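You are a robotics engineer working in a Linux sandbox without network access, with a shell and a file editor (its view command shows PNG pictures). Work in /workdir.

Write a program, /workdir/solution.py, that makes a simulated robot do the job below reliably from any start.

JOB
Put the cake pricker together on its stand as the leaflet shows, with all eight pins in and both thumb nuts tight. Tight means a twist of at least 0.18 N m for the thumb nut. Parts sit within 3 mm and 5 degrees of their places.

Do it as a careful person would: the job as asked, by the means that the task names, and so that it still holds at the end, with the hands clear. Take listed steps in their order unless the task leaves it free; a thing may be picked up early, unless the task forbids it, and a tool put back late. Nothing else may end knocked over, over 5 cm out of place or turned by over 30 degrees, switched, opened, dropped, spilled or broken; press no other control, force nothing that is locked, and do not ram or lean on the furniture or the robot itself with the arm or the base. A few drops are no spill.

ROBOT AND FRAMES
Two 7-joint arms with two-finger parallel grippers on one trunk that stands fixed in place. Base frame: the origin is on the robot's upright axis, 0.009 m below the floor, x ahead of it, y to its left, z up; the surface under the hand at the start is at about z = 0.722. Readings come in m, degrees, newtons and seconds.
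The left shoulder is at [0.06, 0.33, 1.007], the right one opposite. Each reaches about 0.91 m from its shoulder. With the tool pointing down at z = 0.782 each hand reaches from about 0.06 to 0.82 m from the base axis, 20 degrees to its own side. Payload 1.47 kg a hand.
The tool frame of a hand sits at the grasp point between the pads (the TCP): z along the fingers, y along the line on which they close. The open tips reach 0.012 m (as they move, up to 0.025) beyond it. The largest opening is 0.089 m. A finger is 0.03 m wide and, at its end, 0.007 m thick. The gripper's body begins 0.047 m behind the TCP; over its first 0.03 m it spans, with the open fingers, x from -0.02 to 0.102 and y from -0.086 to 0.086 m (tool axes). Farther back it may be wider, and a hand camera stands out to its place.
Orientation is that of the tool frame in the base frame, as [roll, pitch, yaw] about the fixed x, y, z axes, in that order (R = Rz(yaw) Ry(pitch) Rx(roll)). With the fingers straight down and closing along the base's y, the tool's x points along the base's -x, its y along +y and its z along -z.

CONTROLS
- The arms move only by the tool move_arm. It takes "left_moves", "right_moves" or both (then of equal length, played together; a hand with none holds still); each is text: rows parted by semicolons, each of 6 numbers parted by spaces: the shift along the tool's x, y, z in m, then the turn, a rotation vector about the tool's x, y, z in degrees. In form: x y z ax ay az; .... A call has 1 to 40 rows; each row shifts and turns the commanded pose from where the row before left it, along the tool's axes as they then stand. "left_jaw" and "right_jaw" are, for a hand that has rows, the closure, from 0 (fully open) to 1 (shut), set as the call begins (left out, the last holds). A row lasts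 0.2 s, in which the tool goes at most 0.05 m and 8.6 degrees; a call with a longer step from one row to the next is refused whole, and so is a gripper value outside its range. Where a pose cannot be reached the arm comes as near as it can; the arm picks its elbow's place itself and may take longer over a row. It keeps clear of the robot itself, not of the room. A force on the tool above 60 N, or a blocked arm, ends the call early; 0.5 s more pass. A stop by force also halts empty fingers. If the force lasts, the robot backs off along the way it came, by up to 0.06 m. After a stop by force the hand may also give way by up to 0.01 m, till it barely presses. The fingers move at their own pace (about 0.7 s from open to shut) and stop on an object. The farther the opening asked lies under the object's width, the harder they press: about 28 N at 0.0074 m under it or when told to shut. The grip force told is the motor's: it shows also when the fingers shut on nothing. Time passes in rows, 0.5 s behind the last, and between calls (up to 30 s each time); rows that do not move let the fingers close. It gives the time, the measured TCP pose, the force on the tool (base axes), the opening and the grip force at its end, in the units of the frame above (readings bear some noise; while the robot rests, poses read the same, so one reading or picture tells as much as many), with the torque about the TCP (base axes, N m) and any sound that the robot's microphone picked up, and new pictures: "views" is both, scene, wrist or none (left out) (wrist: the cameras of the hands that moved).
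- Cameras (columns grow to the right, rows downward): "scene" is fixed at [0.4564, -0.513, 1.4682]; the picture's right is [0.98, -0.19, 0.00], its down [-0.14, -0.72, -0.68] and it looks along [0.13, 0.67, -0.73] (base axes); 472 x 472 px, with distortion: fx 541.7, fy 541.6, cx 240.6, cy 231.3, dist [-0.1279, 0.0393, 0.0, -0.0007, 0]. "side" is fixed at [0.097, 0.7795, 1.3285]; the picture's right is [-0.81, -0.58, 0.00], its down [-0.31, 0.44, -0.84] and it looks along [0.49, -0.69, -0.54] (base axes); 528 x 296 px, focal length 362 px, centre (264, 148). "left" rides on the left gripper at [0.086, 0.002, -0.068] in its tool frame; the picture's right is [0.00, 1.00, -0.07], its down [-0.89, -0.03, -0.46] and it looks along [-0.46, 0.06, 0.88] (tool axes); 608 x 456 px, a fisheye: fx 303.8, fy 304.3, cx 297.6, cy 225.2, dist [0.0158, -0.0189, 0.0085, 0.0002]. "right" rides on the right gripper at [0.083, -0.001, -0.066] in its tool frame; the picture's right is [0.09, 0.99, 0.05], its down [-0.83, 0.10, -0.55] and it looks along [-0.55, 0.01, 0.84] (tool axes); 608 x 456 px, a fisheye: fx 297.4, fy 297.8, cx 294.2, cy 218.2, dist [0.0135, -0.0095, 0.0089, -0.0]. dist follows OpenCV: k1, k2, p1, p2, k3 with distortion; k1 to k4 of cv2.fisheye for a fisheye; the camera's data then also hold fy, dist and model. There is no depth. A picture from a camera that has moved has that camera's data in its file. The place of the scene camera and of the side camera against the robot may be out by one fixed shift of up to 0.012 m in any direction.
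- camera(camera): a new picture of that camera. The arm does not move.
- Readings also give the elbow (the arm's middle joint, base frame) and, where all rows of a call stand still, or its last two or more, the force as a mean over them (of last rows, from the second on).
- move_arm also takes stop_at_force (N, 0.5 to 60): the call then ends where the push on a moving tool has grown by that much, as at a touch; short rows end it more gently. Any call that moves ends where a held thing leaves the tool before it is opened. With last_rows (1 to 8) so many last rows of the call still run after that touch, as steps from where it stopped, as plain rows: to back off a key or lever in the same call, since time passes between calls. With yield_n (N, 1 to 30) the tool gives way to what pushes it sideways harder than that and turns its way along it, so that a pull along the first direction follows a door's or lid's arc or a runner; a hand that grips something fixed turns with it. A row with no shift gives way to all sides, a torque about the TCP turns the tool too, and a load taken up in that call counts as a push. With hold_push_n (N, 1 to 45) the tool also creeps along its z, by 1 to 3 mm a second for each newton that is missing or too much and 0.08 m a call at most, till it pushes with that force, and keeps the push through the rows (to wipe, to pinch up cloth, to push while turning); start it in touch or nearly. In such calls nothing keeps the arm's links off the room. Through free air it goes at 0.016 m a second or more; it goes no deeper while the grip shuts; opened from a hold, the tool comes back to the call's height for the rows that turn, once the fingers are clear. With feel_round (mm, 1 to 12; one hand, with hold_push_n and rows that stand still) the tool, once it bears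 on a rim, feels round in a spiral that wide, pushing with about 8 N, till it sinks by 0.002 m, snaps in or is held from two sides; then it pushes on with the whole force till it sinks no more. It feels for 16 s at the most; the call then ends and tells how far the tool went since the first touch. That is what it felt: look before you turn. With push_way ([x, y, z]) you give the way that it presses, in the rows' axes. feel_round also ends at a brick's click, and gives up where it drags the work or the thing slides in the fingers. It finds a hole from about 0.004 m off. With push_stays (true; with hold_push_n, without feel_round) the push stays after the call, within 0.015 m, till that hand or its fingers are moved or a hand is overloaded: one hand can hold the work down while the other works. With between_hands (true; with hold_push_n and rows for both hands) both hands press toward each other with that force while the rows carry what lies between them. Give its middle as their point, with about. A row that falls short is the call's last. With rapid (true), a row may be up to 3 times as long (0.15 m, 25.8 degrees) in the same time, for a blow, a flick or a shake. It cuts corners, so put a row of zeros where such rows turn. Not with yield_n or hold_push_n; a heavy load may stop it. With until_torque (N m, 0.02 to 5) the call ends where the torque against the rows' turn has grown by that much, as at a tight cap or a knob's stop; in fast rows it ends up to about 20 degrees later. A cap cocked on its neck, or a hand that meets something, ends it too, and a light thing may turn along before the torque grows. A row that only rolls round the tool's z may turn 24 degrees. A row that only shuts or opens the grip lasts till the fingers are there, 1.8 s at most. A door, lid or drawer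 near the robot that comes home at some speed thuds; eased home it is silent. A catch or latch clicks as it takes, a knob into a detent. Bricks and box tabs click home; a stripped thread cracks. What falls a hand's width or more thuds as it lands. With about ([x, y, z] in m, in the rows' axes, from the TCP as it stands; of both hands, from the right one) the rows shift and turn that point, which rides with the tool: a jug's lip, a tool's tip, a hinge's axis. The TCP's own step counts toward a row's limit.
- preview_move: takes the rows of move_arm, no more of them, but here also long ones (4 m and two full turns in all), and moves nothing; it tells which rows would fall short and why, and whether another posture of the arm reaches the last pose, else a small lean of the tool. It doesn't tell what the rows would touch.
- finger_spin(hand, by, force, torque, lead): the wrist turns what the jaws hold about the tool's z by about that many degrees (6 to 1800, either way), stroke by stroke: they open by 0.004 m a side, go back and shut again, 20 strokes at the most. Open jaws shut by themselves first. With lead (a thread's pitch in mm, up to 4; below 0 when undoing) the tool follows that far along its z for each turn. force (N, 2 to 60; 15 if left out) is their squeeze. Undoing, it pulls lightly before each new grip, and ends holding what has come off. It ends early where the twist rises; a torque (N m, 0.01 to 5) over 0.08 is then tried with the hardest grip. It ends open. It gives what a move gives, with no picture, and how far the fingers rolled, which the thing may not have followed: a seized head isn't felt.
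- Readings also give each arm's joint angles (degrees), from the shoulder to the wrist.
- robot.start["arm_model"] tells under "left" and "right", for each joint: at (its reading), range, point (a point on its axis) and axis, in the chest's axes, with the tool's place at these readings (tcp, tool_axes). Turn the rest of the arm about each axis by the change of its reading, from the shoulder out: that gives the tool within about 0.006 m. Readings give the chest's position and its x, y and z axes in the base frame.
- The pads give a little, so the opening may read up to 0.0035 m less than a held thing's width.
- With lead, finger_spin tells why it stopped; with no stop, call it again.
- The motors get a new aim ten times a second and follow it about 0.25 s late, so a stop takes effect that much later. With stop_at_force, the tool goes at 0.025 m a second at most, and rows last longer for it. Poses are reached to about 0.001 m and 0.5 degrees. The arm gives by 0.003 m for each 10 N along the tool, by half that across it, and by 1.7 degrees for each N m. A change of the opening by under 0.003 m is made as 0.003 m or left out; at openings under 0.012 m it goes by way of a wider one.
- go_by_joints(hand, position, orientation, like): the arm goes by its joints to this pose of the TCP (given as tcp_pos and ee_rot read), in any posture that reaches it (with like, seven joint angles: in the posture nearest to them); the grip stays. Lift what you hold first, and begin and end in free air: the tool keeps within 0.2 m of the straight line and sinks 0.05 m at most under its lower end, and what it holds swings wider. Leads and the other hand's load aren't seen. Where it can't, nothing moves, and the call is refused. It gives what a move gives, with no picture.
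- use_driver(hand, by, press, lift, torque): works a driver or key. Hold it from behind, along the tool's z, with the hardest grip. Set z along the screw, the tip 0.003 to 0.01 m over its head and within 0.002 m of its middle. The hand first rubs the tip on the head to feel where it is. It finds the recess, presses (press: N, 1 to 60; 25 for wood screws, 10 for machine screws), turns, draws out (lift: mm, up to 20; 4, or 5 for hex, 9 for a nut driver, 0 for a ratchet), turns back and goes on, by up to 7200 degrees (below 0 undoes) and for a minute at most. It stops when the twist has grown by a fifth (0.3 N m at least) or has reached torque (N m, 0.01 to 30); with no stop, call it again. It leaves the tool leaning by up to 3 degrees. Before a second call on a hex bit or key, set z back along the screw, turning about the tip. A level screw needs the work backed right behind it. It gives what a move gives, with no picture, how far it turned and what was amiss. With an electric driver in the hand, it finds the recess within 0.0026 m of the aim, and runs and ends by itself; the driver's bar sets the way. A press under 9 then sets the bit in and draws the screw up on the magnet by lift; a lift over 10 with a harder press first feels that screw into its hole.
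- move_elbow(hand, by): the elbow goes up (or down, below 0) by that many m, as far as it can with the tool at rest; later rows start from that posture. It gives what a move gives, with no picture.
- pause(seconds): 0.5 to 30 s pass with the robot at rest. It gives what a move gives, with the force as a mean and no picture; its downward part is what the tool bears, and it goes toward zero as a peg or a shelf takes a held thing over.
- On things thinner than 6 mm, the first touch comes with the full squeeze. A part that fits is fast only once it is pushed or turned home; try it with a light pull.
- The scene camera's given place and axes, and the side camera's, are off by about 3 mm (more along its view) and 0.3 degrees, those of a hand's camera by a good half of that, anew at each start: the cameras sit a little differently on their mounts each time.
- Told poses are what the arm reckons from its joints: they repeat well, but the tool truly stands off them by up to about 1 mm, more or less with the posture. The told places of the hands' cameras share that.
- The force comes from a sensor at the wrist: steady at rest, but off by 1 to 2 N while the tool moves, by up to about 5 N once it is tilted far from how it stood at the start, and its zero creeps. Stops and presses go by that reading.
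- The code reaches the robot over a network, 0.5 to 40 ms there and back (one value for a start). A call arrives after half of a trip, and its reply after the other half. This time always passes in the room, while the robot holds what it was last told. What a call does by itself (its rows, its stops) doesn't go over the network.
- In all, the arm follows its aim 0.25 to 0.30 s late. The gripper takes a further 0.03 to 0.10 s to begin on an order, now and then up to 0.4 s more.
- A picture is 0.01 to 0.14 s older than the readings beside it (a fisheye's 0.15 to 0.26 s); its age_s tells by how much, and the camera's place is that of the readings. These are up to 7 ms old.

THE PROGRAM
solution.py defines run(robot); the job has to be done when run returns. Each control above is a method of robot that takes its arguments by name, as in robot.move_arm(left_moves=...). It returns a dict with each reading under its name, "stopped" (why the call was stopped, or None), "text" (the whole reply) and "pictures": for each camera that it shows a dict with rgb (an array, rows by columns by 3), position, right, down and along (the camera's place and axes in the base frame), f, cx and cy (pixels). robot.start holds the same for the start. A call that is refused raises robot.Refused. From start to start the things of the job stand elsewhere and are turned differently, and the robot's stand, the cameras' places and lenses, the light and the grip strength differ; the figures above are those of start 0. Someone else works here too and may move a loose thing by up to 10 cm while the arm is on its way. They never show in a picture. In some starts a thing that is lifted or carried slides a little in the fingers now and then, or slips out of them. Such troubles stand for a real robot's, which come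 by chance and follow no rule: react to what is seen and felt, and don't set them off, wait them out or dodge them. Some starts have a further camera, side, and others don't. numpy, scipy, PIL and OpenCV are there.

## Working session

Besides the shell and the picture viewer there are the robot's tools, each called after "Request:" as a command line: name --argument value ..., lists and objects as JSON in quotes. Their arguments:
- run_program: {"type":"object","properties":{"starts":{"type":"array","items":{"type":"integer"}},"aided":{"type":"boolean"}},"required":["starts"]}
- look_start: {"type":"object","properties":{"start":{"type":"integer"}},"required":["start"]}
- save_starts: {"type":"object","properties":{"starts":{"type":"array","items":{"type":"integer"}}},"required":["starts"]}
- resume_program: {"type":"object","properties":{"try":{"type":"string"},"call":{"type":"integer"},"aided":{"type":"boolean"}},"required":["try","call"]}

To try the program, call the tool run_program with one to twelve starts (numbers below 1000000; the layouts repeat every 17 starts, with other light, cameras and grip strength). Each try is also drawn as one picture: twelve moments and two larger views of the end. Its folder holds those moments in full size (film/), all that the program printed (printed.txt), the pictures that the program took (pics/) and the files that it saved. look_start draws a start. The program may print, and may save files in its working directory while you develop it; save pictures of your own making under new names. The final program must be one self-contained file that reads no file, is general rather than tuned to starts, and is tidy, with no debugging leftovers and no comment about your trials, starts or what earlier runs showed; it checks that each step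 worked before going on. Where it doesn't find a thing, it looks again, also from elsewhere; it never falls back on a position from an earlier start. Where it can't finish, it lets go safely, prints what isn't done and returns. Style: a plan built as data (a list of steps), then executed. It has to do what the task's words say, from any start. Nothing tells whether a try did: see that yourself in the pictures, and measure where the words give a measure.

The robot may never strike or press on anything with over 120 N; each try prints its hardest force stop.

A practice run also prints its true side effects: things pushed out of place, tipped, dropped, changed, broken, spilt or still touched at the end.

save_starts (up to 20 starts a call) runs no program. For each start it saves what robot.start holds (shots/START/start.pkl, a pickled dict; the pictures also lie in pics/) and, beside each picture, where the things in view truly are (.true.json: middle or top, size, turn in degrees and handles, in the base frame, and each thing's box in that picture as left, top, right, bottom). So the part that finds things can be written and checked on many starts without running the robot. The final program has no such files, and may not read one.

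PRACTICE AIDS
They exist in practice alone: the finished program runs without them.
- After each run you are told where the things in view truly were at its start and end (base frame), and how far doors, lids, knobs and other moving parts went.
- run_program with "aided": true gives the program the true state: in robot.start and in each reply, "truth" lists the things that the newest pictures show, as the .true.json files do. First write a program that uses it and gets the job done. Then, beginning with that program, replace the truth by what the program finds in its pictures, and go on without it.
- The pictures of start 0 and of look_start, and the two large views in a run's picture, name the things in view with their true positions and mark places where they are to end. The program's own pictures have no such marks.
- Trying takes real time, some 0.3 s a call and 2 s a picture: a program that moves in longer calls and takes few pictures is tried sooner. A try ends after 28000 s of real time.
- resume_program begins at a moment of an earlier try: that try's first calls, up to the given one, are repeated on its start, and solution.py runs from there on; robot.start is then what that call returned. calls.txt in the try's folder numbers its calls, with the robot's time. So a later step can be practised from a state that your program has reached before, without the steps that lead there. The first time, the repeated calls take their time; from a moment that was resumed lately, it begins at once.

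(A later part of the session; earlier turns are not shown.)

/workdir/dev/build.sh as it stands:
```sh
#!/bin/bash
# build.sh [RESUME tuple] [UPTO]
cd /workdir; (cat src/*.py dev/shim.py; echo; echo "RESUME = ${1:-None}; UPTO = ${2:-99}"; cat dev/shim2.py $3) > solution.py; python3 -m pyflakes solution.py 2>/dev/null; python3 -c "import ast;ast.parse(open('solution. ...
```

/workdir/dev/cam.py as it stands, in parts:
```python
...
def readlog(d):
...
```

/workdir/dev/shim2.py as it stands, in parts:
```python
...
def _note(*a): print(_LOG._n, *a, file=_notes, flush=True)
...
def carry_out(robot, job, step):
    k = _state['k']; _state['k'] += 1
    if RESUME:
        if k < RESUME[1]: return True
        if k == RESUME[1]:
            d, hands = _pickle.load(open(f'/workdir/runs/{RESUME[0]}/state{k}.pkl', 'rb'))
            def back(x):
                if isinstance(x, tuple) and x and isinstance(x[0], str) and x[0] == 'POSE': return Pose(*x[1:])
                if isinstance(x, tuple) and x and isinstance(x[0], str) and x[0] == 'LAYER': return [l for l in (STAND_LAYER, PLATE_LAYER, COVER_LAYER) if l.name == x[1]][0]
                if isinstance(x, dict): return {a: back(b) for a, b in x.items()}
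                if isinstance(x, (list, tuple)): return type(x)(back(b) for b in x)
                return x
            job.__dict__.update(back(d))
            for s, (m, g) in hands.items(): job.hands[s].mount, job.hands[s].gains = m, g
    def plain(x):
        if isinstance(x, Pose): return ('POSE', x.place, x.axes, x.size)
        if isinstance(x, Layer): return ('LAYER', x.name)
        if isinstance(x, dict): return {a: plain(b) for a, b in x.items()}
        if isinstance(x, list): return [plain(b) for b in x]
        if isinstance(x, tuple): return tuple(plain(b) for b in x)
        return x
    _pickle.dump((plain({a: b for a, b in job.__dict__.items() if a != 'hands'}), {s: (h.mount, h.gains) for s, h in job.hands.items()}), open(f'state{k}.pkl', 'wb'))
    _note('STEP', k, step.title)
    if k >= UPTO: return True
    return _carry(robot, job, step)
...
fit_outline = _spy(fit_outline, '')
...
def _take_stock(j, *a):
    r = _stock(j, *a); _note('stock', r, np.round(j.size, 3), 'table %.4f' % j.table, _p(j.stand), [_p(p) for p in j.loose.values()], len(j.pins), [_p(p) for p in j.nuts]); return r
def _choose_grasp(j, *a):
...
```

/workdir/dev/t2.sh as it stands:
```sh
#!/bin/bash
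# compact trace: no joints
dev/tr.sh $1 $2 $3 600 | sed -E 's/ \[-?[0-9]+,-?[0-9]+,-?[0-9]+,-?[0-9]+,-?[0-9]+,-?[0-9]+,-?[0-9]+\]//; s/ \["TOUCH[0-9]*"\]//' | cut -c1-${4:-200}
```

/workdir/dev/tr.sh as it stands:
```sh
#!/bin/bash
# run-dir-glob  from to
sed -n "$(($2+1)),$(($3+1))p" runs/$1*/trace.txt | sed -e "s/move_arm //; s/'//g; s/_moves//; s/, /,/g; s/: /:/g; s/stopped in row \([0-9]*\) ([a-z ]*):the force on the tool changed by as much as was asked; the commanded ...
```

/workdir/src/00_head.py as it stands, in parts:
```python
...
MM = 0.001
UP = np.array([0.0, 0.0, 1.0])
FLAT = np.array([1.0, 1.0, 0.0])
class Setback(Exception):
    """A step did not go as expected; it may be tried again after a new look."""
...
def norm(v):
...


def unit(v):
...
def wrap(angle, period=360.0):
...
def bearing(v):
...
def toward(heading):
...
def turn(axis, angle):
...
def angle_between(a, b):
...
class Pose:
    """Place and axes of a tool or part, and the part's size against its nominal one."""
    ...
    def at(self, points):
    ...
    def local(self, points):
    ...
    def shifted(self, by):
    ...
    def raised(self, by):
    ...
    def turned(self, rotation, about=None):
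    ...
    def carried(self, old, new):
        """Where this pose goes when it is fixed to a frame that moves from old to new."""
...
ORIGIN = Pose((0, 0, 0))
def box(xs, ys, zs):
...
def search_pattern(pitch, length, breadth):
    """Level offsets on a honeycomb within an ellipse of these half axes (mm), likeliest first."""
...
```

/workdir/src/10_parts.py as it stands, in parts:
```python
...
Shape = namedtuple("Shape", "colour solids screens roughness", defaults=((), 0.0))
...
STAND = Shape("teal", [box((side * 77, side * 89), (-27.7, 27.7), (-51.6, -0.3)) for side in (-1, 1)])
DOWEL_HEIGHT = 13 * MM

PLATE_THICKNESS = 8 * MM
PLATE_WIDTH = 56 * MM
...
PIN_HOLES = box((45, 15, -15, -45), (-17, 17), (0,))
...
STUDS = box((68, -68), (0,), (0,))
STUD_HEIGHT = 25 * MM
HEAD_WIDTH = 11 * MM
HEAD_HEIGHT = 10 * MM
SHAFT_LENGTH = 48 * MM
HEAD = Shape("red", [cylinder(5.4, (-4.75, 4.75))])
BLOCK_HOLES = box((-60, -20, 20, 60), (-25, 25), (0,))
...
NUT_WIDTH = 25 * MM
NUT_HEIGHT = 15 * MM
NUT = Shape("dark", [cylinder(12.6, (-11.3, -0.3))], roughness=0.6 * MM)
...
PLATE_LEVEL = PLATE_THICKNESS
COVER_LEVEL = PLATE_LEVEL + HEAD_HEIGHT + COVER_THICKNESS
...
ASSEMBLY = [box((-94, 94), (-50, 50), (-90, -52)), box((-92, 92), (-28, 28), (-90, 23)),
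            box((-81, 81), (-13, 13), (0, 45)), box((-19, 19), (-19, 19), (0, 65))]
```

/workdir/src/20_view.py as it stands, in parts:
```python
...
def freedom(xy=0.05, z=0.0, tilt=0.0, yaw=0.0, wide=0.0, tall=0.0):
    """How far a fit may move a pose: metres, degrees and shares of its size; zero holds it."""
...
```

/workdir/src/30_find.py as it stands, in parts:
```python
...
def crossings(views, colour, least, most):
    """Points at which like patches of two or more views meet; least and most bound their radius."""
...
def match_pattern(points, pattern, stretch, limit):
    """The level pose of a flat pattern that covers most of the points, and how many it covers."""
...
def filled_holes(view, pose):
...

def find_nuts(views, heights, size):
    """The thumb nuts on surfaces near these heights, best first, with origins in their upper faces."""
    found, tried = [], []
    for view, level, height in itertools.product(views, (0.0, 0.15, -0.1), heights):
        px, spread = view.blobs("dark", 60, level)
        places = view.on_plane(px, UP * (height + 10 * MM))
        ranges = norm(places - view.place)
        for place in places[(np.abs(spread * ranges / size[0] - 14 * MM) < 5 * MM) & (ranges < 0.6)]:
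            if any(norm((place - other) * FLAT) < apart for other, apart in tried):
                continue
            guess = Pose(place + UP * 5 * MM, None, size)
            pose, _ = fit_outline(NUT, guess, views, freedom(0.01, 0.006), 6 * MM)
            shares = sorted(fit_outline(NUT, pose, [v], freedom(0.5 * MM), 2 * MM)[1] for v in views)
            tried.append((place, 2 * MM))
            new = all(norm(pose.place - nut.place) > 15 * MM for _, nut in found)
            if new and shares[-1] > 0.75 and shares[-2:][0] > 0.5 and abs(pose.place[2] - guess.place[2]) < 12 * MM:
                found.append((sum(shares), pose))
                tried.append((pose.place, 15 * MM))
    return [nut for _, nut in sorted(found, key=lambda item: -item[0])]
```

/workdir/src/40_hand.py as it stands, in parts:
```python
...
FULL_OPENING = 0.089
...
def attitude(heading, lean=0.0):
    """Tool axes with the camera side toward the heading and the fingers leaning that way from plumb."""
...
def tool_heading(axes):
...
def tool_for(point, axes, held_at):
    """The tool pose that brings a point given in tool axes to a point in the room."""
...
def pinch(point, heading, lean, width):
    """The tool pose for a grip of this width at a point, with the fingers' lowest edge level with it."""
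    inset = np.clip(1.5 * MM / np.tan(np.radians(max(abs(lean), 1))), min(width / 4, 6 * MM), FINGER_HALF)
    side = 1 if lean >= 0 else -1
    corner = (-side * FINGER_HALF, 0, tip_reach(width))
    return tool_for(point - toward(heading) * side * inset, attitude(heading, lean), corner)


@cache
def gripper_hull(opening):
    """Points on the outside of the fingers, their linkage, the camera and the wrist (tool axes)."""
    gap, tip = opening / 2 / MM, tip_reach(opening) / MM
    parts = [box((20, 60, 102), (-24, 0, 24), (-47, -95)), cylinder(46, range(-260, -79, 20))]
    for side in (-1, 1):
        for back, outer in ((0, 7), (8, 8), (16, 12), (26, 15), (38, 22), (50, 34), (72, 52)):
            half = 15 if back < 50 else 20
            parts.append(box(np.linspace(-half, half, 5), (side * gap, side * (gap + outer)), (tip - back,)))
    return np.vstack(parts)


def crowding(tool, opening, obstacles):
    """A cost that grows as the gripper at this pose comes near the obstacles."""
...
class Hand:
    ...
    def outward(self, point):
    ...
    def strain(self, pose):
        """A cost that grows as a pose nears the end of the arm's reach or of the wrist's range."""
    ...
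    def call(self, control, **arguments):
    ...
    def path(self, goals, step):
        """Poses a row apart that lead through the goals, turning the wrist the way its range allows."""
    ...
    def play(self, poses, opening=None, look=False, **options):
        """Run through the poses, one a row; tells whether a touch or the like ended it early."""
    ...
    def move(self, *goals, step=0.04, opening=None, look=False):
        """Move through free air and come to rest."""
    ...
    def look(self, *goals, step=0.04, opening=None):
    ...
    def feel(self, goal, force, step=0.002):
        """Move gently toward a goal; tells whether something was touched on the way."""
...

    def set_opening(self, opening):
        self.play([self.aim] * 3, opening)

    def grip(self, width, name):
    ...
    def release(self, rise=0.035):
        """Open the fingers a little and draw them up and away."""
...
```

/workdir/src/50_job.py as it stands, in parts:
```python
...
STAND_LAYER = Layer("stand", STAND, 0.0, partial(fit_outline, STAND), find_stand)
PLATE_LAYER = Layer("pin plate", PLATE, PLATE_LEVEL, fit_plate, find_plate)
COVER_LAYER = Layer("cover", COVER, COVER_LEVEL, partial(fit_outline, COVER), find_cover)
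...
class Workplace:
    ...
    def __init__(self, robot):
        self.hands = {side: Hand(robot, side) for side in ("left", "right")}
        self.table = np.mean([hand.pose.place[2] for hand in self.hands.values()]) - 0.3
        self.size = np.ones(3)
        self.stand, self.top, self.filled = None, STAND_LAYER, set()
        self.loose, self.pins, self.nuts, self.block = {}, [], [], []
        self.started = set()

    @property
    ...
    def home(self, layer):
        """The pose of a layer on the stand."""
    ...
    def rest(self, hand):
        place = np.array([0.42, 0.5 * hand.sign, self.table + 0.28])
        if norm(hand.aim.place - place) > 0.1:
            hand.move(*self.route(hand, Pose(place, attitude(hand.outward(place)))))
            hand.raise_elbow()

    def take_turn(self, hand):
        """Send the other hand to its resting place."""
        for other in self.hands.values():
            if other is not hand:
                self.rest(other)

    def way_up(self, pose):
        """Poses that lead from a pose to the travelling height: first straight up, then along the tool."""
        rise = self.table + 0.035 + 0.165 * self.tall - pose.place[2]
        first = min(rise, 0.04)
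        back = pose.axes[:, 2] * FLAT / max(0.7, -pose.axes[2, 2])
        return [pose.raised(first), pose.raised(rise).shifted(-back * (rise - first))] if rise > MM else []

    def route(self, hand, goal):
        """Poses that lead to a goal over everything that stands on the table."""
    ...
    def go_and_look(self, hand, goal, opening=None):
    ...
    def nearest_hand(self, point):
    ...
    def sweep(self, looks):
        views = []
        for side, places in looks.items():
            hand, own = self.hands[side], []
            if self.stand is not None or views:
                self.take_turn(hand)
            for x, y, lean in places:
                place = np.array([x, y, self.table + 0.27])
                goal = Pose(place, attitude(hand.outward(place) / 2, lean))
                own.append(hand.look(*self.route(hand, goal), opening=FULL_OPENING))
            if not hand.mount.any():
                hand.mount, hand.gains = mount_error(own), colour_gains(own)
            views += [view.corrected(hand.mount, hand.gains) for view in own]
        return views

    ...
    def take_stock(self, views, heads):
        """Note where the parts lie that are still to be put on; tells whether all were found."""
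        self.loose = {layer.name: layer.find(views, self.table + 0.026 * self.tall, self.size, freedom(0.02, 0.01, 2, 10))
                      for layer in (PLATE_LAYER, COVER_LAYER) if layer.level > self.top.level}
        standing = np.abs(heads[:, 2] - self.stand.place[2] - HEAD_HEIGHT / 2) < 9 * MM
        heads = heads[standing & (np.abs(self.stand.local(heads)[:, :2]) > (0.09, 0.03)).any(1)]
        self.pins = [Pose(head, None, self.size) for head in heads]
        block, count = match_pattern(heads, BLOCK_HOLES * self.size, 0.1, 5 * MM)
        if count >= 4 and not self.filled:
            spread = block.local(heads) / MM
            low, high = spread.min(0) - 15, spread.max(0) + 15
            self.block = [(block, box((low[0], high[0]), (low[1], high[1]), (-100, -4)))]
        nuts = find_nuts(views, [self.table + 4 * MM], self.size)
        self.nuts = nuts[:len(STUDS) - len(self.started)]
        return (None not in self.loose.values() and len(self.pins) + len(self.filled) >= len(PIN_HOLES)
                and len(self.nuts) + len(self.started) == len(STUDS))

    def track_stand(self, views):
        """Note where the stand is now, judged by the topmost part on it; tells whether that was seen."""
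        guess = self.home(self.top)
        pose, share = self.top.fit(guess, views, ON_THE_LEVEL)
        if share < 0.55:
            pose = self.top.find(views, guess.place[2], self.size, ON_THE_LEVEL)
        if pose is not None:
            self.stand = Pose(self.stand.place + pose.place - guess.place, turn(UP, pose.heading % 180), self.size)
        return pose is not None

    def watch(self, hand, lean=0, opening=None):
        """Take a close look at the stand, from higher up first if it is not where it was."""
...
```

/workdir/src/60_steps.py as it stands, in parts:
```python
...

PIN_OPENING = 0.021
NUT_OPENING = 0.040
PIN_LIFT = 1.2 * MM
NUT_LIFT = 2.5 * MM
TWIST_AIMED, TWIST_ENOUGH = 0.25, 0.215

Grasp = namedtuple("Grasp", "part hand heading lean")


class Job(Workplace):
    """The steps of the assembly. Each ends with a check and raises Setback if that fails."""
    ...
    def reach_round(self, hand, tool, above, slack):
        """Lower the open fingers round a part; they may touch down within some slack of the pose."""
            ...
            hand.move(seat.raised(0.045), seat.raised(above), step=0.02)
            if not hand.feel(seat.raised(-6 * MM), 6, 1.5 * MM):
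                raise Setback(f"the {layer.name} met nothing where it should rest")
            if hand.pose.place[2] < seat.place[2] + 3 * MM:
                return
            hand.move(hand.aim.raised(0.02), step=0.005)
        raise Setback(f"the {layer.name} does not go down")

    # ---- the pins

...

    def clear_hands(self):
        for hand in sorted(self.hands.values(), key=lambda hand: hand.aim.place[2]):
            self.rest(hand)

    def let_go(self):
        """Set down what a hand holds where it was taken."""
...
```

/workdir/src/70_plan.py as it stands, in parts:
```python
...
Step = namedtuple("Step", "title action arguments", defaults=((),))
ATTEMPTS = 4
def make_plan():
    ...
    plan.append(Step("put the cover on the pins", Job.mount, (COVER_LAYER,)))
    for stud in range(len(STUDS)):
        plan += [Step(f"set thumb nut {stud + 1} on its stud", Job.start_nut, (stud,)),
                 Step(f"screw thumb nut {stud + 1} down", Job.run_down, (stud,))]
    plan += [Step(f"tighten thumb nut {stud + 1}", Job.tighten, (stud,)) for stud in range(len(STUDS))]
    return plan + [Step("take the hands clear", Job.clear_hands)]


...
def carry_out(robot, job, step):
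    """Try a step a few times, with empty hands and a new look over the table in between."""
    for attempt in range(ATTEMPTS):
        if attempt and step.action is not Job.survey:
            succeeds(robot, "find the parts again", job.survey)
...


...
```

```bash
cd /workdir && cp -r src /tmp/src_v1 && python3 - <<'E'
def sub(p, a, b):
    s=open(p).read(); assert s.count(a)==1, (p, a, s.count(a)); open(p,'w').write(s.replace(a,b))
p='src/40_hand.py'
sub(p,'''    side = 1 if lean >= 0 else -1
''','''    inset *= min(1, (60 - abs(lean)) / 20)
    side = 1 if lean >= 0 else -1
''')
sub(p,'''@cache
def gripper_hull''','''def upright(held, goal, heading):
    """The tool pose with this heading at which a held part stands upright with its origin at a goal."""
    lean = np.degrees(np.arctan2(held.axes[0, 2], -held.axes[2, 2]))
    return tool_for(goal, attitude(heading, lean), held.place)


@cache
def gripper_hull''')

p='src/50_job.py'
sub(p,'''        self.loose, self.pins, self.nuts, self.block = {}, [], [], []
        self.started = set()
''','''        self.loose, self.pins, self.strays, self.nuts, self.block = {}, [], [], [], []
        self.screwed_on, self.attempt, self.tried = set(), 0, []
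''')
sub(p,'''            if self.stand is not None or views:
                self.take_turn(hand)
''','''            self.clear_hands()
''')
sub(p,'''    def take_turn(self, hand):''','''    def clear_hands(self):
        for hand in sorted(self.hands.values(), key=lambda hand: -hand.aim.place[2]):
            self.rest(hand)

    def take_turn(self, hand):''')
s=open(p).read()
a=s.index('        standing = np.abs(heads'); b=s.index('    def track_stand')
s=s[:a]+'''        if self.top is not COVER_LAYER:
            self.sort_pins(heads)
        levels = [self.table + 4 * MM] + [self.stand.place[2], self.home(COVER_LAYER).place[2]] * (self.attempt > 0)
        nuts = [nut for nut in find_nuts(views, levels, self.size)
                if norm((self.stand.at(STUDS) - nut.place) * FLAT).min() > 8 * MM]
        self.nuts = nuts[:len(STUDS) - len(self.screwed_on)]
        return (None not in self.loose.values() and len(self.nuts) + len(self.screwed_on) == len(STUDS)
                and len(self.pins) + len(self.strays) + len(self.filled) >= len(PIN_HOLES))

    def sort_pins(self, heads):
        """Tell the pins that are still upright at their block from those that have strayed."""
        plate = self.home(PLATE_LAYER)
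        known = [pin.place for pin in self.pins]
        seated = plate.at(PIN_HOLES[sorted(self.filled)] + UP * HEAD_HEIGHT / 2)
        self.pins, self.strays = [], []
        for head in heads:
            level = abs(head[2] - self.stand.place[2] - HEAD_HEIGHT / 2) < 9 * MM
            if level and (self.top is STAND_LAYER or any(norm(head - place) < 5 * MM for place in known)):
                self.pins.append(Pose(head, None, self.size))
            elif self.table - 3 * MM < head[2] < plate.place[2] + 0.06 and np.all(norm(seated - head) > 9 * MM):
                self.strays.append(head)
        heads = np.reshape([pin.place for pin in self.pins], (-1, 3))
        block, count = match_pattern(heads, BLOCK_HOLES * self.size, 0.1, 5 * MM)
        if count >= 4 and not self.filled:
            spread = block.local(heads) / MM
            low, high = spread.min(0) - 15, spread.max(0) + 15
            self.block = [(block, box((low[0], high[0]), (low[1], high[1]), (-100, -4)))]

'''+s[b:]
open(p,'w').write(s)

p='src/60_steps.py'
s=open(p).read()
a=s.index('    # ---- the pins')
s=s[:a]+'''    # ---- round parts

    def hold_at(self, hand, held, goal):
        """The easiest tool pose that holds a round part upright at a goal over the stand, and its cost."""
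        options = []
        for swing in (0,) if held.axes[0, 2] > -0.02 else range(-135, 136, 45):
            tool = upright(held, goal, hand.outward(goal) + swing)
            options.append((tool, hand.strain(tool.raised(0.05)) + 0.2 * abs(swing)))
        return min(options, key=lambda option: option[1])

    def choose_grasp(self, kind, parts, goal, obstacles):
        """The easiest way to take one of some round parts and to hold it upright at a goal.

        A part that lies on its side is gripped across its axis; ways that have failed are shunned.
        """
        options = []
        for part, hand in itertools.product(parts, self.hands.values()):
            lying, around = part.tilt > 20, obstacles(part)
            foot = part.place - UP * kind.depth * self.tall
            for lean in range(-24, 65, 8) if lying else range(0, 61, 4):
                for swing in (0, -25, 25, 180, 155, -155) if lying else kind.swings:
                    heading = swing + (bearing(part.axes[:, 2]) if lying else hand.outward(foot))
                    grasp = Grasp(part, hand, heading, lean)
                    take = pinch(foot, heading, lean, kind.width)
                    put, cost = self.hold_at(hand, squared(part.carried(take, ORIGIN)), goal)
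                    cost += 0.3 * (abs(lean) + 180 - put.tilt) + hand.strain(take.raised(0.06))
                    cost += lying * abs(wrap(swing, 180)) + 30 * sum(alike(grasp, other) for other in self.tried)
                    if cost < 1000:
                        options.append((cost + crowding(take, kind.opening, around), grasp))
        if not options:
            raise Setback(f"no {kind.name} is to be seen within reach")
        self.tried.append(min(options, key=lambda option: option[0])[1])
        return self.tried[-1]

    # ---- the pins

    def inspect_stray(self, head):
        """The pose of a stray pin, from close looks all round it; None if there is no pin."""
        hand, views = self.nearest_hand(head), []
        for swing in (-75, 0, 75):
            place = head * FLAT + UP * (self.table + 0.035 + 0.165 * self.tall)
            views.append(self.go_and_look(hand, Pose(place, attitude(hand.outward(head) + swing)), FULL_OPENING))
        heads = [point for point in crossings(views, "red", 4.3 * MM, 8.5 * MM) if norm(point - head) < 0.012]
        if not heads:
            return None
        return find_pin(views, heads[0], self.size)

    def fetch_pin(self, goal):
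        """Pick up a pin, a stray one first; gives the hand and the pin's pose in its tool frame."""
        pins = []
        while self.strays and not pins and (self.attempt < 3 or not self.pins):
            pins = [pin for pin in [self.inspect_stray(self.strays.pop())] if pin]
        room = box((-5, 5), (-5, 5), (-20, 5))
        pin, hand, heading, lean = self.choose_grasp(
            PIN_KIND, pins or self.pins, goal,
            lambda part: [(other, room) for other in self.pins if other is not part] + self.obstacles() * bool(pins))
        depth = HEAD_HEIGHT / 2 * self.tall - PIN_LIFT if pin.tilt < 20 else HEAD_WIDTH / 2 + MM
        view = self.go_and_look(hand, pinch(pin.place + UP * 0.035, heading, lean, HEAD_WIDTH)
                                .shifted(-0.015 * toward(heading) * (not pins)), PIN_KIND.opening)
        self.pins = [other for other in self.pins if other is not pin]
        pin, share = fit_outline(HEAD, pin, [view], freedom(0.005), 4 * MM)
        if share < 0.65:
            raise Setback("the pin is not where it was")
        self.reach_round(hand, pinch(pin.place - UP * depth, heading, lean, HEAD_WIDTH), 0.016, 3.5 * MM)
        held = squared(pin.carried(hand.aim, ORIGIN))
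        hand.grip(HEAD_WIDTH * self.size[0], "pin")
        hand.move(hand.aim.raised(SHAFT_LENGTH * self.tall + 0.012), step=0.012)
        return hand, held

    def insert_pin(self, hole):
        """Find the hole with the pin's point, lower the pin into it and let it slide home."""
        if hole in self.filled:
            return
        length, studs = SHAFT_LENGTH * self.tall, STUD_HEIGHT * self.tall
        seated = PIN_HOLES[hole] + UP * HEAD_HEIGHT / 2
        hand, held = self.fetch_pin(self.home(PLATE_LAYER).at(seated) + UP * studs)
        lean = 180 - upright(held, seated, 0).tilt
        self.watch(hand, min(lean, 32) * (held.axes[0, 2] > 0))
        seat = self.hold_at(hand, held, self.home(PLATE_LAYER).at(seated))[0]
        hand.move(*self.route(hand, seat.raised(length + studs + 0.012)) if lean > 32 else [],
                  seat.raised(length + studs + 0.012), seat.raised(length + 0.011), step=0.02)
        for offset in search_pattern(1.5, 7, 3.5):
            tool = seat.shifted(turn(UP, tool_heading(seat.axes)) @ offset)
            if offset.any():
                hand.move(hand.aim.raised(3 * MM), tool.raised(hand.aim.place[2] + 2 * MM - tool.place[2]), step=0.003)
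            if not hand.feel(tool.raised(length - 6 * MM), 2.5, MM):
                break
        else:
            raise Setback("the pin does not find its hole")
        hand.feel(tool.raised(studs + 2 * MM if lean > 32 or hole not in range(2, 6) else 0.013), 3, 0.004)
        hand.release()
        self.filled |= filled_holes(self.watch(hand, min(lean, 32), NUT_KIND.opening), self.home(PLATE_LAYER))
        if hole not in self.filled:
            raise Setback("the pin does not sit in its hole")

    # ---- the thumb nuts

    def stud(self, number):
        """The point at which a stud comes through the cover."""
        return self.home(COVER_LAYER).at(STUDS[number])

    def round_the_nut(self, nut):
        """The obstacles near a nut; behind the stand the leaflet may lean close beyond it."""
        found = self.obstacles() + [(other, NUT.solids[0]) for other in self.nuts if other is not nut]
        if nut.place[0] > self.stand.place[0] + 0.05 and abs(nut.place[1] - self.stand.place[1]) < 0.3:
            wall = Pose(nut.place + (0.055, 0, 0), turn((0, 1, 0), 25))
            found.append((wall, box((0, 200), (-200, 200), (-50, 300))))
        return found

    def fetch_nut(self, goal):
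        """Pick up a nut; gives the hand, its lean and the nut's pose in the tool frame."""
        height = NUT_HEIGHT * self.tall
        nut, hand, heading, lean = self.choose_grasp(NUT_KIND, self.nuts, goal, self.round_the_nut)
        views = [self.go_and_look(hand, pinch(nut.place + UP * rise, heading, lean, NUT_WIDTH), NUT_KIND.opening)
                 for rise in (0.1, 0.02)]
        found = fit_outline(NUT, nut, views, freedom(0.005, 0.002))[0]
        found, share = fit_outline(NUT, found, views[1:], freedom(0.002), 2 * MM)
        if share < 0.42:
            raise Setback("the thumb nut is not where it was")
        tool = pinch(found.place - UP * height, heading, lean, NUT_WIDTH)
        hand.move(tool.raised(height + 4 * MM))
        hand.feel(tool.raised(-6 * MM), 3)
        error = hand.pose.at(gripper_hull(NUT_KIND.opening))[:, 2].min() - (found.place[2] - height)
        if error > height - 6 * MM:
            raise Setback(f"the {hand.side} fingers met something on their way down")
        if abs(error) < 4 * MM:
            found = fit_outline(NUT, found.raised(error), views[1:], freedom(0.005), 3 * MM)[0]
        hand.move(pinch(found.place - UP * (height - NUT_LIFT - error * (error >= 4 * MM)), heading, lean, NUT_WIDTH))
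        held = found.carried(hand.pose, ORIGIN)
        hand.grip(NUT_WIDTH * self.size[0], "thumb nut")
        self.nuts.remove(nut)
        return hand, lean, held

    def start_nut(self, number):
        """Set a nut on a stud with a small turn, and make sure with a light pull that its thread has caught."""
        hand, lean, held = self.fetch_nut(self.stud(number))
        view = self.watch(hand, lean)
        nut, share = fit_outline(NUT, held.carried(ORIGIN, view.tool), [view], freedom(0.003), 3 * MM)
        if share < 0.5:
            raise Setback("the thumb nut has shifted in the fingers")
        stud, tip = self.stud(number), (STUD_HEIGHT + PLATE_LEVEL - COVER_LEVEL) * self.tall
        seat = view.tool.turned(turn(UP, hand.outward(stud) + 10 - tool_heading(view.tool.axes)), nut.place)
        seat = seat.shifted(stud + UP * NUT_HEIGHT * self.tall - nut.place)
        hand.move(seat.raised(0.06), seat.raised(tip + 9 * MM), step=0.02)
        for offset in search_pattern(1.3, 4, 2.7):
            shift = turn(UP, hand.outward(stud)) @ offset
            hand.move(seat.shifted(shift).raised(hand.aim.place[2] - seat.place[2]))
            unloaded = hand.weigh()
            if not hand.feel(seat.shifted(shift), 4, MM):
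                raise Setback("the thumb nut met nothing where the stud should be")
            pressed = hand.aim.raised(-0.7 * MM)
            hand.move(*(pressed.turned(turn(UP, -angle), stud + shift) for angle in range(0, 21, 4)))
            hand.move(hand.aim.raised(6 * MM), step=0.002)
            if hand.weigh() > unloaded + 0.8:
                break
        else:
            raise Setback("the thumb nut does not catch the thread")
        hand.feel(hand.aim.raised(-9 * MM), 3, MM)
        hand.release()

    def look_at_stud(self, hand, number):
        """Bring open fingers over a stud; gives the gap under the nut on it, or None if there is none."""
        stud, height = self.stud(number), NUT_HEIGHT * self.tall
        tool = pinch(stud, hand.outward(stud), 0, NUT_WIDTH)
        view = hand.look(*self.route(hand, tool.raised(0.07)), tool.raised(0.04), opening=NUT_KIND.opening)
        guess = Pose(stud + UP * (height + 3 * MM), None, self.size)
        nut, share = fit_outline(NUT, guess, [view], freedom(0.3 * MM, 0.01))
        return nut.place[2] - stud[2] - height if share > 0.45 else None

    def spin(self, hand, number, torque, angle, calls):
        """Turn the nut on a stud until it resists with a torque, in so many calls of an angle at the most."""
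        gap = self.look_at_stud(hand, number)
        if gap is None:
            raise Setback("the thumb nut is not on its stud")
        self.reach_round(hand, hand.aim.raised(max(gap, 0) + 3 * MM - 0.04), NUT_HEIGHT, 2 * MM)
        for _ in range(calls):
            stopped = hand.call("finger_spin", hand=hand.side, by=angle, force=15, torque=torque, lead=0.8)["stopped"]
            if stopped:
                break
        hand.aim = hand.pose
        hand.release()
        if "twist" not in (stopped or ""):
            raise Setback(f"the thumb nut does not take a twist of {torque} N m: {stopped or 'it turns on'}")

    def screw_on(self, number):
        """Start a nut on a stud, unless one is there already, and spin it down until it bears on the cover."""
        hand = self.nearest_hand(self.stud(number))
        if self.attempt:
            self.watch(hand)
        if not self.attempt or self.look_at_stud(hand, number) is None:
            self.start_nut(number)
        self.watch(hand, opening=NUT_KIND.opening)
        self.spin(hand, number, SNUG, 1080, 5)
        self.screwed_on.add(number)

    def steady_stand(self, helper, number):
        """Press the stand's foot to the table with shut fingers, well away from a stud."""
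        stud, options = self.stud(number), []
        other_hand = [(Pose(stud), box((-90, 110), (-90, 90), (40, 400)))]
        obstacles = [obstacle for obstacle in self.obstacles() if obstacle[1] is not ASSEMBLY[0]] + other_hand
        for point, swing, lean in itertools.product(self.stand.at(FOOT_LEDGE), range(-45, 46, 15), (45, 55, 65)):
            tool = pinch(point, helper.outward(point) + swing, lean, 0)
            cost = helper.strain(tool.raised(0.04)) + sum(crowding(tool.raised(up), 0, obstacles) for up in (0, 0.04))
            options.append((cost + 0.1 * lean - 200 * norm((point - stud) * FLAT), tool))
        tool = min(options, key=lambda option: option[0])[1]
        self.take_turn(helper)
        helper.move(*self.route(helper, tool.raised(0.012)), opening=0)
        if not helper.feel(tool.raised(-6 * MM), 3):
            raise Setback("the foot of the stand is not to be felt")
        helper.play([helper.aim.raised(-2.5 * MM)] * 2)

    def tighten(self, number):
        """Twist a nut tight while the other hand keeps the stand from turning along."""
        hand = self.nearest_hand(self.stud(number))
        torque = TIGHT[min(self.attempt, len(TIGHT) - 1)]
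        self.watch(hand, opening=NUT_KIND.opening)
        self.steady_stand(next(other for other in self.hands.values() if other is not hand), number)
        self.spin(hand, number, torque, 180, 2)
        self.clear_hands()
        print(f"Thumb nut {number + 1} took a twist of {torque} N m.")

    # ---- after a setback

    def let_go(self):
        """Set down what a hand holds where it was taken, feeling for the hole if it came out of one."""
        for hand in self.hands.values():
            if hand.holds and norm(hand.aim.place - hand.taken_at.place) > 5 * MM:
                hand.move(*self.route(hand, hand.taken_at.raised(0.07)))
                for offset in search_pattern(1.5, 2.7, 2.7):
                    tool = hand.taken_at.shifted(offset)
                    hand.move(tool.raised(hand.aim.place[2] + 2 * MM - tool.place[2]))
                    hand.feel(tool, 3)
                    if hand.aim.place[2] < tool.place[2] + 0.02:
                        break
            if hand.holds:
                hand.release()
            hand.taken_at = None


'''
s=s.replace('''PIN_OPENING = 0.021
NUT_OPENING = 0.040
PIN_LIFT = 1.2 * MM
NUT_LIFT = 2.5 * MM
TWIST_AIMED, TWIST_ENOUGH = 0.25, 0.215

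Grasp = namedtuple("Grasp", "part hand heading lean")
''','''# How a round part is handled: the width gripped, the opening beforehand, how far under its origin the
# fingers reach, and the turns of the hand that are worth trying.
Kind = namedtuple("Kind", "name width opening depth swings")
PIN_LIFT, NUT_LIFT = 1.2 * MM, 2.5 * MM
PIN_KIND = Kind("pin", HEAD_WIDTH, 21 * MM, HEAD_HEIGHT / 2 - PIN_LIFT, (0, -25, 25, -50, 50))
NUT_KIND = Kind("thumb nut", NUT_WIDTH, 40 * MM, NUT_HEIGHT - NUT_LIFT, range(-120, 121, 10))

# Twists in N m: for a nut that just bears, and for a tight one, less on a new attempt if the fingers slip.
SNUG, TIGHT = 0.1, (0.32, 0.28, 0.24)

Grasp = namedtuple("Grasp", "part hand heading lean")


def alike(a, b):
    return (a.hand is b.hand and norm(a.part.place - b.part.place) < 0.01
            and abs(wrap(a.heading - b.heading)) < 24 and abs(a.lean - b.lean) < 15)


def squared(held):
    """The pose in the tool frame that a round part takes when the fingers close on it."""
    axis = unit(held.axes[:, 2] * (1, 0, 1))
    return Pose(held.place * (1, 0, 1), np.array([np.cross((0, 1, 0), axis), (0, 1, 0), axis]).T, held.size)
''')
open(p,'w').write(s)

sub('src/40_hand.py','''    def set_opening(self, opening):''','''    def weigh(self):
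        """The downward force that the tool bears at rest."""
        return -self.call("pause", seconds=1.0)[f"{self.side}_mean force"][2]

    def set_opening(self, opening):''')
sub('src/10_parts.py','''DOWEL_HEIGHT = 13 * MM
''','''DOWEL_HEIGHT = 13 * MM
FOOT_LEDGE = box(range(-60, 61, 20), (42,), (-52,))
''')
sub('src/30_find.py','''def find_nuts(''','''def find_pin(views, head, size):
    """The pose of a pin whose head is at a point, with z from its point to its head; upright if no shaft shows."""
    way, score = find_shaft(views, head, range(0, 360, 3), range(-86, 41, 3))
    if score < 0.05:
        return Pose(head, None, size)
    slope = 90 - angle_between(way, UP)
    pose = fit_outline(HEAD, Pose(head, attitude(bearing(way), slope - 90), size), views, freedom(0.003, 0.003), 2 * MM)[0]
    fine = np.arange(-6, 6.1, 0.5)
    way, _ = find_shaft(views, pose.place, bearing(way) + fine, slope + fine)
    slope = 90 - angle_between(way, UP)
    return Pose(pose.place, attitude(bearing(way), (LYING_SLOPE if abs(slope - LYING_SLOPE) < 3 else slope) - 90), size)


def find_nuts(''')
sub('src/10_parts.py','''HEAD = Shape(''','''LYING_SLOPE = -4.8
HEAD = Shape(''')
sub('src/70_plan.py','''    for stud in range(len(STUDS)):
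        plan += [Step(f"set thumb nut {stud + 1} on its stud", Job.start_nut, (stud,)),
                 Step(f"screw thumb nut {stud + 1} down", Job.run_down, (stud,))]
''','''    plan += [Step(f"screw on thumb nut {stud + 1}", Job.screw_on, (stud,)) for stud in range(len(STUDS))]
''')
sub('src/70_plan.py','''    for attempt in range(ATTEMPTS):
        if attempt and''','''    job.tried = []
    for job.attempt in range(ATTEMPTS):
        if job.attempt and''')
sub('dev/shim2.py',"if a != 'hands'})","if a not in ('hands', 'tried')})")
sub('dev/shim2.py',"len(j.pins), [","len(j.pins), np.round(np.multiply(j.strays, 1000)).tolist(), [")
open('dev/shim2.py','a').write('''_shaft = find_shaft
def find_shaft(*a):
    r = _shaft(*a); _note('   shaft', np.round(a[1] * 1000, 1), 'h%.1f s%.1f q%.3f' % (bearing(r[0]), 90 - angle_between(r[0], UP), r[1])); return r
''')
E
grep pause runs/017_start6/trace.txt | head -1; python3 - <<'E'
import sys; sys.path.insert(0,'/workdir/dev')
from lib import *
L=readlog('17_6'); print([k for k in [r for n,a,r in L if n=='pause'][0] if 'force' in k])
print(attitude(0,-4.8-90)[:,2])
E
dev/build.sh "('016_start2',11)"
```

```text
5 pause {'seconds': 0.5} 752.8 [0.6387, -0.0132, 0.885] [-179.9, 0.0, 28.7] [-0.2, 0.1, 0.0] [-0.03, -0.04, -0.02] 0.0396 0.1 [26, 43, 4, 69, -3, 68, 1]  
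['left_contact_force', 'left_mean force', 'left_gripper_force', 'right_contact_force', 'right_mean force', 'right_gripper_force']
[-1.    0.    0.08]
```

Request:
resume_program --try "016_start2" --call 149

```text
start 2: the program ran to its end; ended at 800 s after 96 calls; force stops 0; side effects: none; picture: runs/022_start2/film.png
truly, at the start (base frame, m): pricker stand middle [0.605, 0.206, 0.716], turned -87.0 degrees; pin plate middle [0.48, 0.489, 0.718], turned -134.0 degrees; pricker pin middle [0.6, 0.021, 0.72], turned 117.0 degrees; pricker pin middle [0.601, -0.017, 0.72], turned 108.0 degrees; pricker pin middle [0.602, -0.056, 0.72], turned 24.0 degrees; pricker pin middle [0.619, -0.079, 0.72], turned 146.0 degrees; pricker pin middle [0.553, 0.02, 0.72], turned -89.0 degrees; pricker pin middle [0.553, -0.018, 0.72], turned 138.0 degrees; pricker pin middle [0.554, -0.057, 0.72], turned 78.0 degrees; pricker pin middle [0.539, -0.107, 0.72], turned 83.0 degrees; pricker cover middle [0.563, 0.455, 0.724], turned 58.0 degrees; thumb nut middle [0.7, 0.135, 0.688], turned -69.0 degrees; thumb nut middle [0.655, -0.258, 0.688], turned 81.0 degrees; pin board middle [0.573, -0.037, 0.71], turned -89.0 degrees
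truly, at the end (base frame, m): pricker stand middle [0.605, 0.208, 0.716], turned -87.0 degrees; pin plate middle [0.605, 0.208, 0.756], turned 94.0 degrees; pricker pin middle [0.592, 0.164, 0.728], turned 169.0 degrees; pricker pin middle [0.618, 0.252, 0.728], turned 133.0 degrees; pricker cover middle [0.605, 0.208, 0.781], turned 94.0 degrees; thumb nut middle [0.601, 0.273, 0.771], turned -3.0 degrees; thumb nut middle [0.609, 0.143, 0.771], turned 133.0 degrees; plate board middle [0.527, 0.477, 0.691], turned -116.0 degrees
Thumb nut 1 took a twist of 0.32 N m.
Thumb nut 2 took a twist of 0.32 N m.
The cake pricker is put together.
```

```bash
cd /workdir && grep -E 'STEP|look_at' runs/022_start2/notes.txt | cut -c1-110; dev/t2.sh 022_start2 8 18 150; dev/t2.sh 022_start2 57 96 230 | grep -v elbow
```

```text
0 STEP 11 screw on thumb nut 1
26    look_at_stud  [603.2 273.2 784.3] y0.00 t0.0 d [-0.1 -0.3  2.6] q0.93
32 STEP 12 screw on thumb nut 2
55    look_at_stud  [610.4 142.7 783.4] y0.00 t0.0 d [-0.1 -0.3  2.4] q0.90
61 STEP 13 tighten thumb nut 1
69    look_at_stud  [601.9 272.2 779.3] y0.00 t0.0 d [-0.  -0.3 -1.9] q0.93
78 STEP 14 tighten thumb nut 2
86    look_at_stud  [610.  143.6 778.4] y0.00 t0.0 d [-0.1 -0.4 -2.7] q0.93
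96 STEP 15 take the hands clear
8 {left:9} 361.2 [0.603,0.2726,0.81] [-179.7,-0.2,3.8] [-0.1,0.0,-0.2] [-0.01,-0.01,-0.01] 0.0245 27.4  
9 {left:3} 362.4 [0.603,0.2727,0.8098] [-179.7,-0.2,3.8] [-0.1,0.0,-0.2] [-0.01,-0.02,-0.01] 0.0245 28.2  
10 pause {seconds:1.0} 363.9 [0.4205,-0.5002,0.962] [179.7,0.0,-25.2] [0.3,0.0,-0.2] [0.01,0.05,-0.01] 0.0887 0.0  
11 {left:22,saf:4} 367.2 [0.604,0.2725,0.8003] [-179.7,-0.2,3.8] [-0.2,0.0,0.2] [-0.01,-0.03,0.0] 0.0245 27.5 TOUCH14
12 {left:8} 369.4 [0.6034,0.2725,0.8002] [-179.6,-0.5,-16.2] [0.0,0.1,2.8] [-0.06,-0.06,0.0] 0.0245 27.6  
13 {left:6} 371.1 [0.6032,0.2729,0.805] [-179.6,-0.5,-16.0] [-0.2,0.0,-0.3] [0.0,-0.03,-0.02] 0.0245 27.8  
14 pause {seconds:1.0} 372.6 [0.4205,-0.5002,0.962] [179.7,0.0,-25.2] [0.3,-0.2,0.0] [0.03,0.05,-0.01] 0.0887 0.1  
15 {left:5} 374.2 [0.6017,0.2726,0.8056] [-179.8,-0.2,3.8] [-0.3,0.0,-0.2] [0.0,-0.05,-0.01] 0.0245 27.9  
16 pause {seconds:1.0} 375.7 [0.4205,-0.5002,0.962] [179.7,0.0,-25.2] [0.3,0.0,0.1] [0.0,0.05,-0.01] 0.0887 0.1  
17 {left:17,saf:4} 378.8 [0.6012,0.2718,0.7962] [179.9,-0.1,3.8] [0.4,-0.6,0.1] [-0.2,0.01,0.01] 0.0245 27.5 TOUCH13
18 {left:8} 380.9 [0.6016,0.2719,0.7961] [-180.0,0.0,-15.8] [1.1,-2.4,1.8] [-0.25,0.04,-0.01] 0.0245 27.9  
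57 {left:8,saf:3} 575.3 [0.6102,0.1428,0.7989] [179.9,-0.1,-19.2] [-0.2,0.2,0.2] [-0.03,-0.05,-0.01] 0.0396 0.1  
58 finger_spin {hand:left,by:1080,force:15,torque:0.1,lead:0.8} 637.7 [0.6087,0.1429,0.7955] [179.3,-0.3,160.6] [-0.3,0.1,0.3] [-0.02,-0.06,0.0] 0.0372 0.1  [fingers rolled:1080.0,strokes:7]
59 finger_spin {hand:left,by:1080,force:15,torque:0.1,lead:0.8} 694.9 [0.6091,0.1418,0.7938] [-180.0,0.7,-86.3] [0.0,-0.2,0.7] [0.03,0.0,-0.01] 0.0364 0.1 the twist at the wrist rose to the torque asked for [fingers rolled:653.0,s
60 {left:3,left_jaw:0.501} 696.2 [0.6091,0.1418,0.7937] [179.9,0.7,-86.3] [-0.1,0.0,0.4] [0.0,-0.01,-0.01] 0.0444 0.2  
61 {left:5} 697.8 [0.6088,0.1418,0.8287] [-180.0,0.6,-86.3] [-0.2,0.0,0.2] [0.01,-0.02,0.0] 0.0444 0.1  
62 {left:17,left_jaw:0.551,V} 701.7 [0.5677,0.216,0.8799] [-179.9,-0.2,-12.3] [-0.2,-0.2,0.7] [0.03,-0.04,-0.01] 0.0396 0.1  
63 {left:13} 705.0 [0.4176,0.4985,0.9614] [-179.9,-0.1,25.5] [-0.4,0.0,0.2] [0.0,-0.08,0.0] 0.0396 0.0  
64 {left:3} 706.2 [0.4206,0.5007,0.9613] [-179.9,-0.1,25.5] [-0.3,0.2,0.3] [-0.02,-0.06,0.0] 0.0396 0.1  
66 {right:26,right_jaw:1.0} 712.8 [0.553,0.1485,0.7229] [179.6,-65.1,-1.4] [0.4,0.2,0.1] [-0.01,0.04,-0.04] 0.0 22.5  
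67 {right:12,saf:3} 715.0 [0.5535,0.1481,0.7124] [179.6,-65.1,-1.4] [0.3,0.3,0.6] [0.0,0.03,-0.04] 0.0 22.4 TOUCH8
68 {right:2} 716.0 [0.5534,0.1481,0.7123] [179.7,-65.3,-1.6] [-1.8,-1.5,5.5] [-0.02,0.07,-0.02] 0.0 21.9  
69 {left:13,left_jaw:0.551,V} 719.2 [0.6031,0.2739,0.8277] [-179.8,0.1,-5.9] [-0.1,-0.1,0.3] [0.03,-0.03,-0.01] 0.0396 0.1  
70 {left:3} 720.4 [0.6034,0.2741,0.8069] [-179.8,0.1,-5.9] [-0.4,0.1,0.0] [-0.02,-0.06,0.0] 0.0396 0.1  
71 {left:8,saf:3} 722.6 [0.6032,0.2739,0.792] [-179.8,0.1,-5.9] [-0.2,-0.2,0.7] [0.02,-0.04,0.0] 0.0396 0.1  
72 finger_spin {hand:left,by:180,force:15,torque:0.32,lead:0.8} 734.2 [0.6033,0.2729,0.7925] [-179.9,0.1,-24.6] [-0.4,-0.2,0.3] [0.04,-0.07,-0.01] 0.0352 0.1 the twist at the wrist rose to the torque asked for [fingers rolled:10.0
73 {left:3,left_jaw:0.515} 735.5 [0.6033,0.2729,0.7927] [-179.9,0.1,-24.6] [-0.5,-0.2,0.3] [0.04,-0.08,0.0] 0.0432 0.0  
74 {left:5} 737.1 [0.6029,0.273,0.8277] [-179.9,0.1,-24.6] [-0.3,0.1,0.3] [-0.01,-0.05,0.0] 0.0432 0.0  
75 {left:13} 740.3 [0.4197,0.5,0.9611] [179.9,-0.1,25.3] [-0.5,-0.2,0.0] [0.04,-0.08,-0.01] 0.0432 0.1  
77 {right:27} 747.1 [0.4195,-0.4999,0.9597] [-179.7,0.0,-25.4] [0.5,-0.2,-0.2] [0.03,0.08,-0.02] 0.0 22.6  
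79 {left:13,left_jaw:0.551,V} 751.1 [0.568,0.2158,0.8801] [180.0,-0.3,-12.5] [-0.5,0.0,0.7] [0.01,-0.08,-0.01] 0.0405 0.0  
80 {left:13} 754.4 [0.4201,0.5003,0.9617] [179.8,-0.2,25.1] [-0.4,-0.2,0.2] [0.03,-0.07,-0.01] 0.0405 0.0  
82 {right:28,right_jaw:1.0} 759.6 [0.3934,0.2224,0.8867] [-179.4,-62.5,2.8] [0.2,0.0,0.0] [0.0,0.0,-0.01] 0.0 22.9  [right hand out of reach,approached as far as the arm can:row 19 (row 19:the arm would meet the other arm; short b
83 {right:8,right_jaw:1.0} 761.8 [0.5458,0.2613,0.7228] [179.9,-65.0,5.1] [0.4,0.3,0.1] [-0.01,0.03,-0.05] 0.0 23.1  
84 {right:12,saf:3} 764.1 [0.5464,0.2623,0.7128] [179.8,-65.0,5.1] [0.5,0.1,0.8] [0.01,0.06,-0.01] 0.0 22.3 TOUCH9
85 {right:2} 765.0 [0.5465,0.2624,0.7127] [179.9,-65.2,5.0] [-0.6,-1.1,3.4] [-0.02,0.03,-0.03] 0.0 22.1  
86 {left:16,left_jaw:0.551,V} 768.8 [0.6089,0.1436,0.8294] [180.0,-0.3,-18.8] [-0.6,-0.2,0.5] [0.02,-0.09,0.0] 0.0405 0.1  
87 {left:3} 770.0 [0.6092,0.1433,0.8077] [180.0,-0.3,-18.8] [-0.5,-0.1,0.4] [0.02,-0.08,0.0] 0.0405 0.1  
88 {left:8,saf:3} 772.2 [0.6096,0.1436,0.7932] [180.0,-0.3,-18.8] [-0.4,0.0,0.5] [0.01,-0.07,0.0] 0.0405 0.1  
89 finger_spin {hand:left,by:180,force:15,torque:0.32,lead:0.8} 784.4 [0.6082,0.1433,0.7934] [-179.9,-0.2,-32.4] [-0.5,-0.1,0.5] [0.01,-0.07,0.0] 0.0372 0.2 the twist at the wrist rose to the torque asked for [fingers rolled:1.0,s
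90 {left:3,left_jaw:0.492} 785.8 [0.6082,0.1433,0.7934] [-179.9,-0.2,-32.4] [-0.5,-0.1,0.4] [0.02,-0.07,-0.01] 0.0452 0.1  
91 {left:5} 787.3 [0.6085,0.1433,0.8286] [-179.9,-0.2,-32.4] [-0.4,0.0,0.4] [0.0,-0.07,-0.01] 0.0452 0.1  
92 {left:16} 791.1 [0.4203,0.5002,0.9613] [179.9,0.3,25.3] [-0.7,0.2,0.6] [-0.03,-0.12,0.0] 0.0452 0.0  
94 {right:29} 794.1 [0.3943,0.249,0.8674] [179.8,-65.0,5.2] [0.0,0.1,0.3] [0.0,0.05,-0.01] 0.0 23.0  [right hand out of reach,approached as far as the arm can:row 8 (row 8:the arm would meet the other arm; short by 0.026 m and 0.0
95 {right:21} 799.1 [0.4198,-0.5003,0.9625] [180.0,0.0,-25.5] [0.2,0.0,-0.2] [0.0,0.05,-0.01] 0.0 22.4  
```

```bash
cd /workdir && cat > dev/ed.py <<'E'
def sub(p, a, b):
    import glob
    p=glob.glob('/workdir/src/'+p+'*')[0] if '/' not in p else p
    s=open(p).read(); assert s.count(a)==1, (p, a, s.count(a)); open(p,'w').write(s.replace(a,b))
def between(p, a, b, new):
    import glob
    p=glob.glob('/workdir/src/'+p+'*')[0] if '/' not in p else p
    s=open(p).read(); i=s.index(a); j=s.index(b,i) if b else len(s); open(p,'w').write(s[:i]+new+s[j:])
E
cat > dev/x_check.py <<'E'


_plan = make_plan
def _undo(self, number):
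    hand = self.nearest_hand(self.stud(number))
    self.watch(hand, opening=0.04)
    gap = self.look_at_stud(hand, number)
    self.reach_round(hand, hand.aim.raised(3 * MM - 0.04), NUT_HEIGHT, 2 * MM)
    hand.call("finger_spin", hand=hand.side, by=-170, force=15, torque=0.6, lead=-0.8)
    hand.aim = hand.pose
    hand.release()
    self.clear_hands()
def make_plan():
    return _plan() + [Step("UNDO", _undo, (n,)) for n in (0, 1)]
E
cd dev && python3 - <<'E'
from ed import *
sub('60','helper.play([helper.aim.raised(-2.5 * MM)] * 2)','helper.play([helper.aim.raised(-depth * MM) for depth in (2, 4, 6, 6)])')
sub('60','range(-45, 46, 15), (45, 55, 65)','range(-30, 31, 15), (45, 55, 65)')
sub('60','cost + 0.1 * lean - 200 * norm((point - stud) * FLAT)','cost + 0.1 * (lean + abs(swing)) - 200 * min(0.11, norm((point - stud) * FLAT))')
sub('50','back = pose.axes[:, 2] * FLAT / max(0.7, -pose.axes[2, 2])','back = pose.axes[:, 2] * FLAT * min(1.2, -1.8 * pose.axes[2, 2])')
sub('50','first straight up, then along the tool','first straight up, then also back')
sub('50','np.array([0.42, 0.5 * hand.sign,','np.array([0.40, 0.56 * hand.sign,')
E
cd ..; grep STEP runs/016_start4/notes.txt | tail -1; dev/build.sh "('015_start3',9)" 10
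```

```text
208 STEP 9 put pin 4 into the front row
```

Request:
resume_program --try "015_start3" --call 136

```text
start 3: the program ran to its end; ended at 520 s after 81 calls; force stops 0; side effects: sp right was pushed out of place; picture: runs/023_start3/film.png
truly, at the start (base frame, m): pricker stand middle [0.678, 0.174, 0.827], turned -96.0 degrees; pin plate middle [0.52, 0.491, 0.828], turned 65.0 degrees; pricker pin middle [0.662, -0.055, 0.83], turned -79.0 degrees; pricker pin middle [0.67, -0.095, 0.83], turned 37.0 degrees; pricker pin middle [0.677, -0.136, 0.83], turned -120.0 degrees; pricker pin middle [0.692, -0.193, 0.83], turned 83.0 degrees; pricker pin middle [0.595, -0.074, 0.83], turned -112.0 degrees; pricker pin middle [0.619, -0.105, 0.83], turned -110.0 degrees; pricker pin middle [0.608, -0.146, 0.83], turned 139.0 degrees; pricker pin middle [0.634, -0.185, 0.83], turned -152.0 degrees; pricker cover middle [0.643, 0.484, 0.835], turned 88.0 degrees; thumb nut middle [0.896, -0.264, 0.796], turned 30.0 degrees; thumb nut middle [0.725, -0.051, 0.805], turned 87.0 degrees; pin board middle [0.643, -0.121, 0.82], turned -79.0 degrees
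truly, at the end (base frame, m): pricker stand middle [0.678, 0.174, 0.827], turned -96.0 degrees; pin plate middle [0.678, 0.174, 0.869], turned -96.0 degrees; pricker pin middle [0.694, 0.157, 0.839], turned -95.0 degrees; pricker pin middle [0.626, 0.088, 0.8], turned -10.0 degrees; pricker pin middle [0.662, 0.192, 0.839], turned -78.0 degrees; pricker pin middle [0.659, 0.161, 0.839], turned 143.0 degrees; pricker pin middle [0.701, 0.219, 0.839], turned -82.0 degrees; pricker pin middle [0.697, 0.188, 0.839], turned -87.0 degrees; pricker pin middle [0.69, 0.126, 0.839], turned 159.0 degrees; pricker pin middle [0.666, 0.222, 0.839], turned -107.0 degrees; pricker cover middle [0.643, 0.484, 0.835], turned 88.0 degrees; thumb nut middle [0.896, -0.264, 0.796], turned 30.0 degrees; thumb nut middle [0.685, 0.003, 0.805], turned 77.0 degrees; plate board middle [0.588, 0.486, 0.799], turned -92.0 degrees
Could not put pin 4 into the front row: no pin is to be seen within reach.
   (call 0)
Could not put pin 4 into the front row: the pin is not where it was.
   (call 17)
Could not put pin 4 into the front row: the pin is not where it was.
   (call 29)
Could not put pin 4 into the front row: the right hand was stopped: stopped in row 18 (right hand): the arm was blocked; the commanded pose is now the measured one.
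   (call 49)
Not done: put pin 4 into the front row; put the cover on the pins; screw on thumb nut 1; screw on thumb nut 2; tighten thumb nut 1; tighten thumb nut 2; take the hands clear.
```

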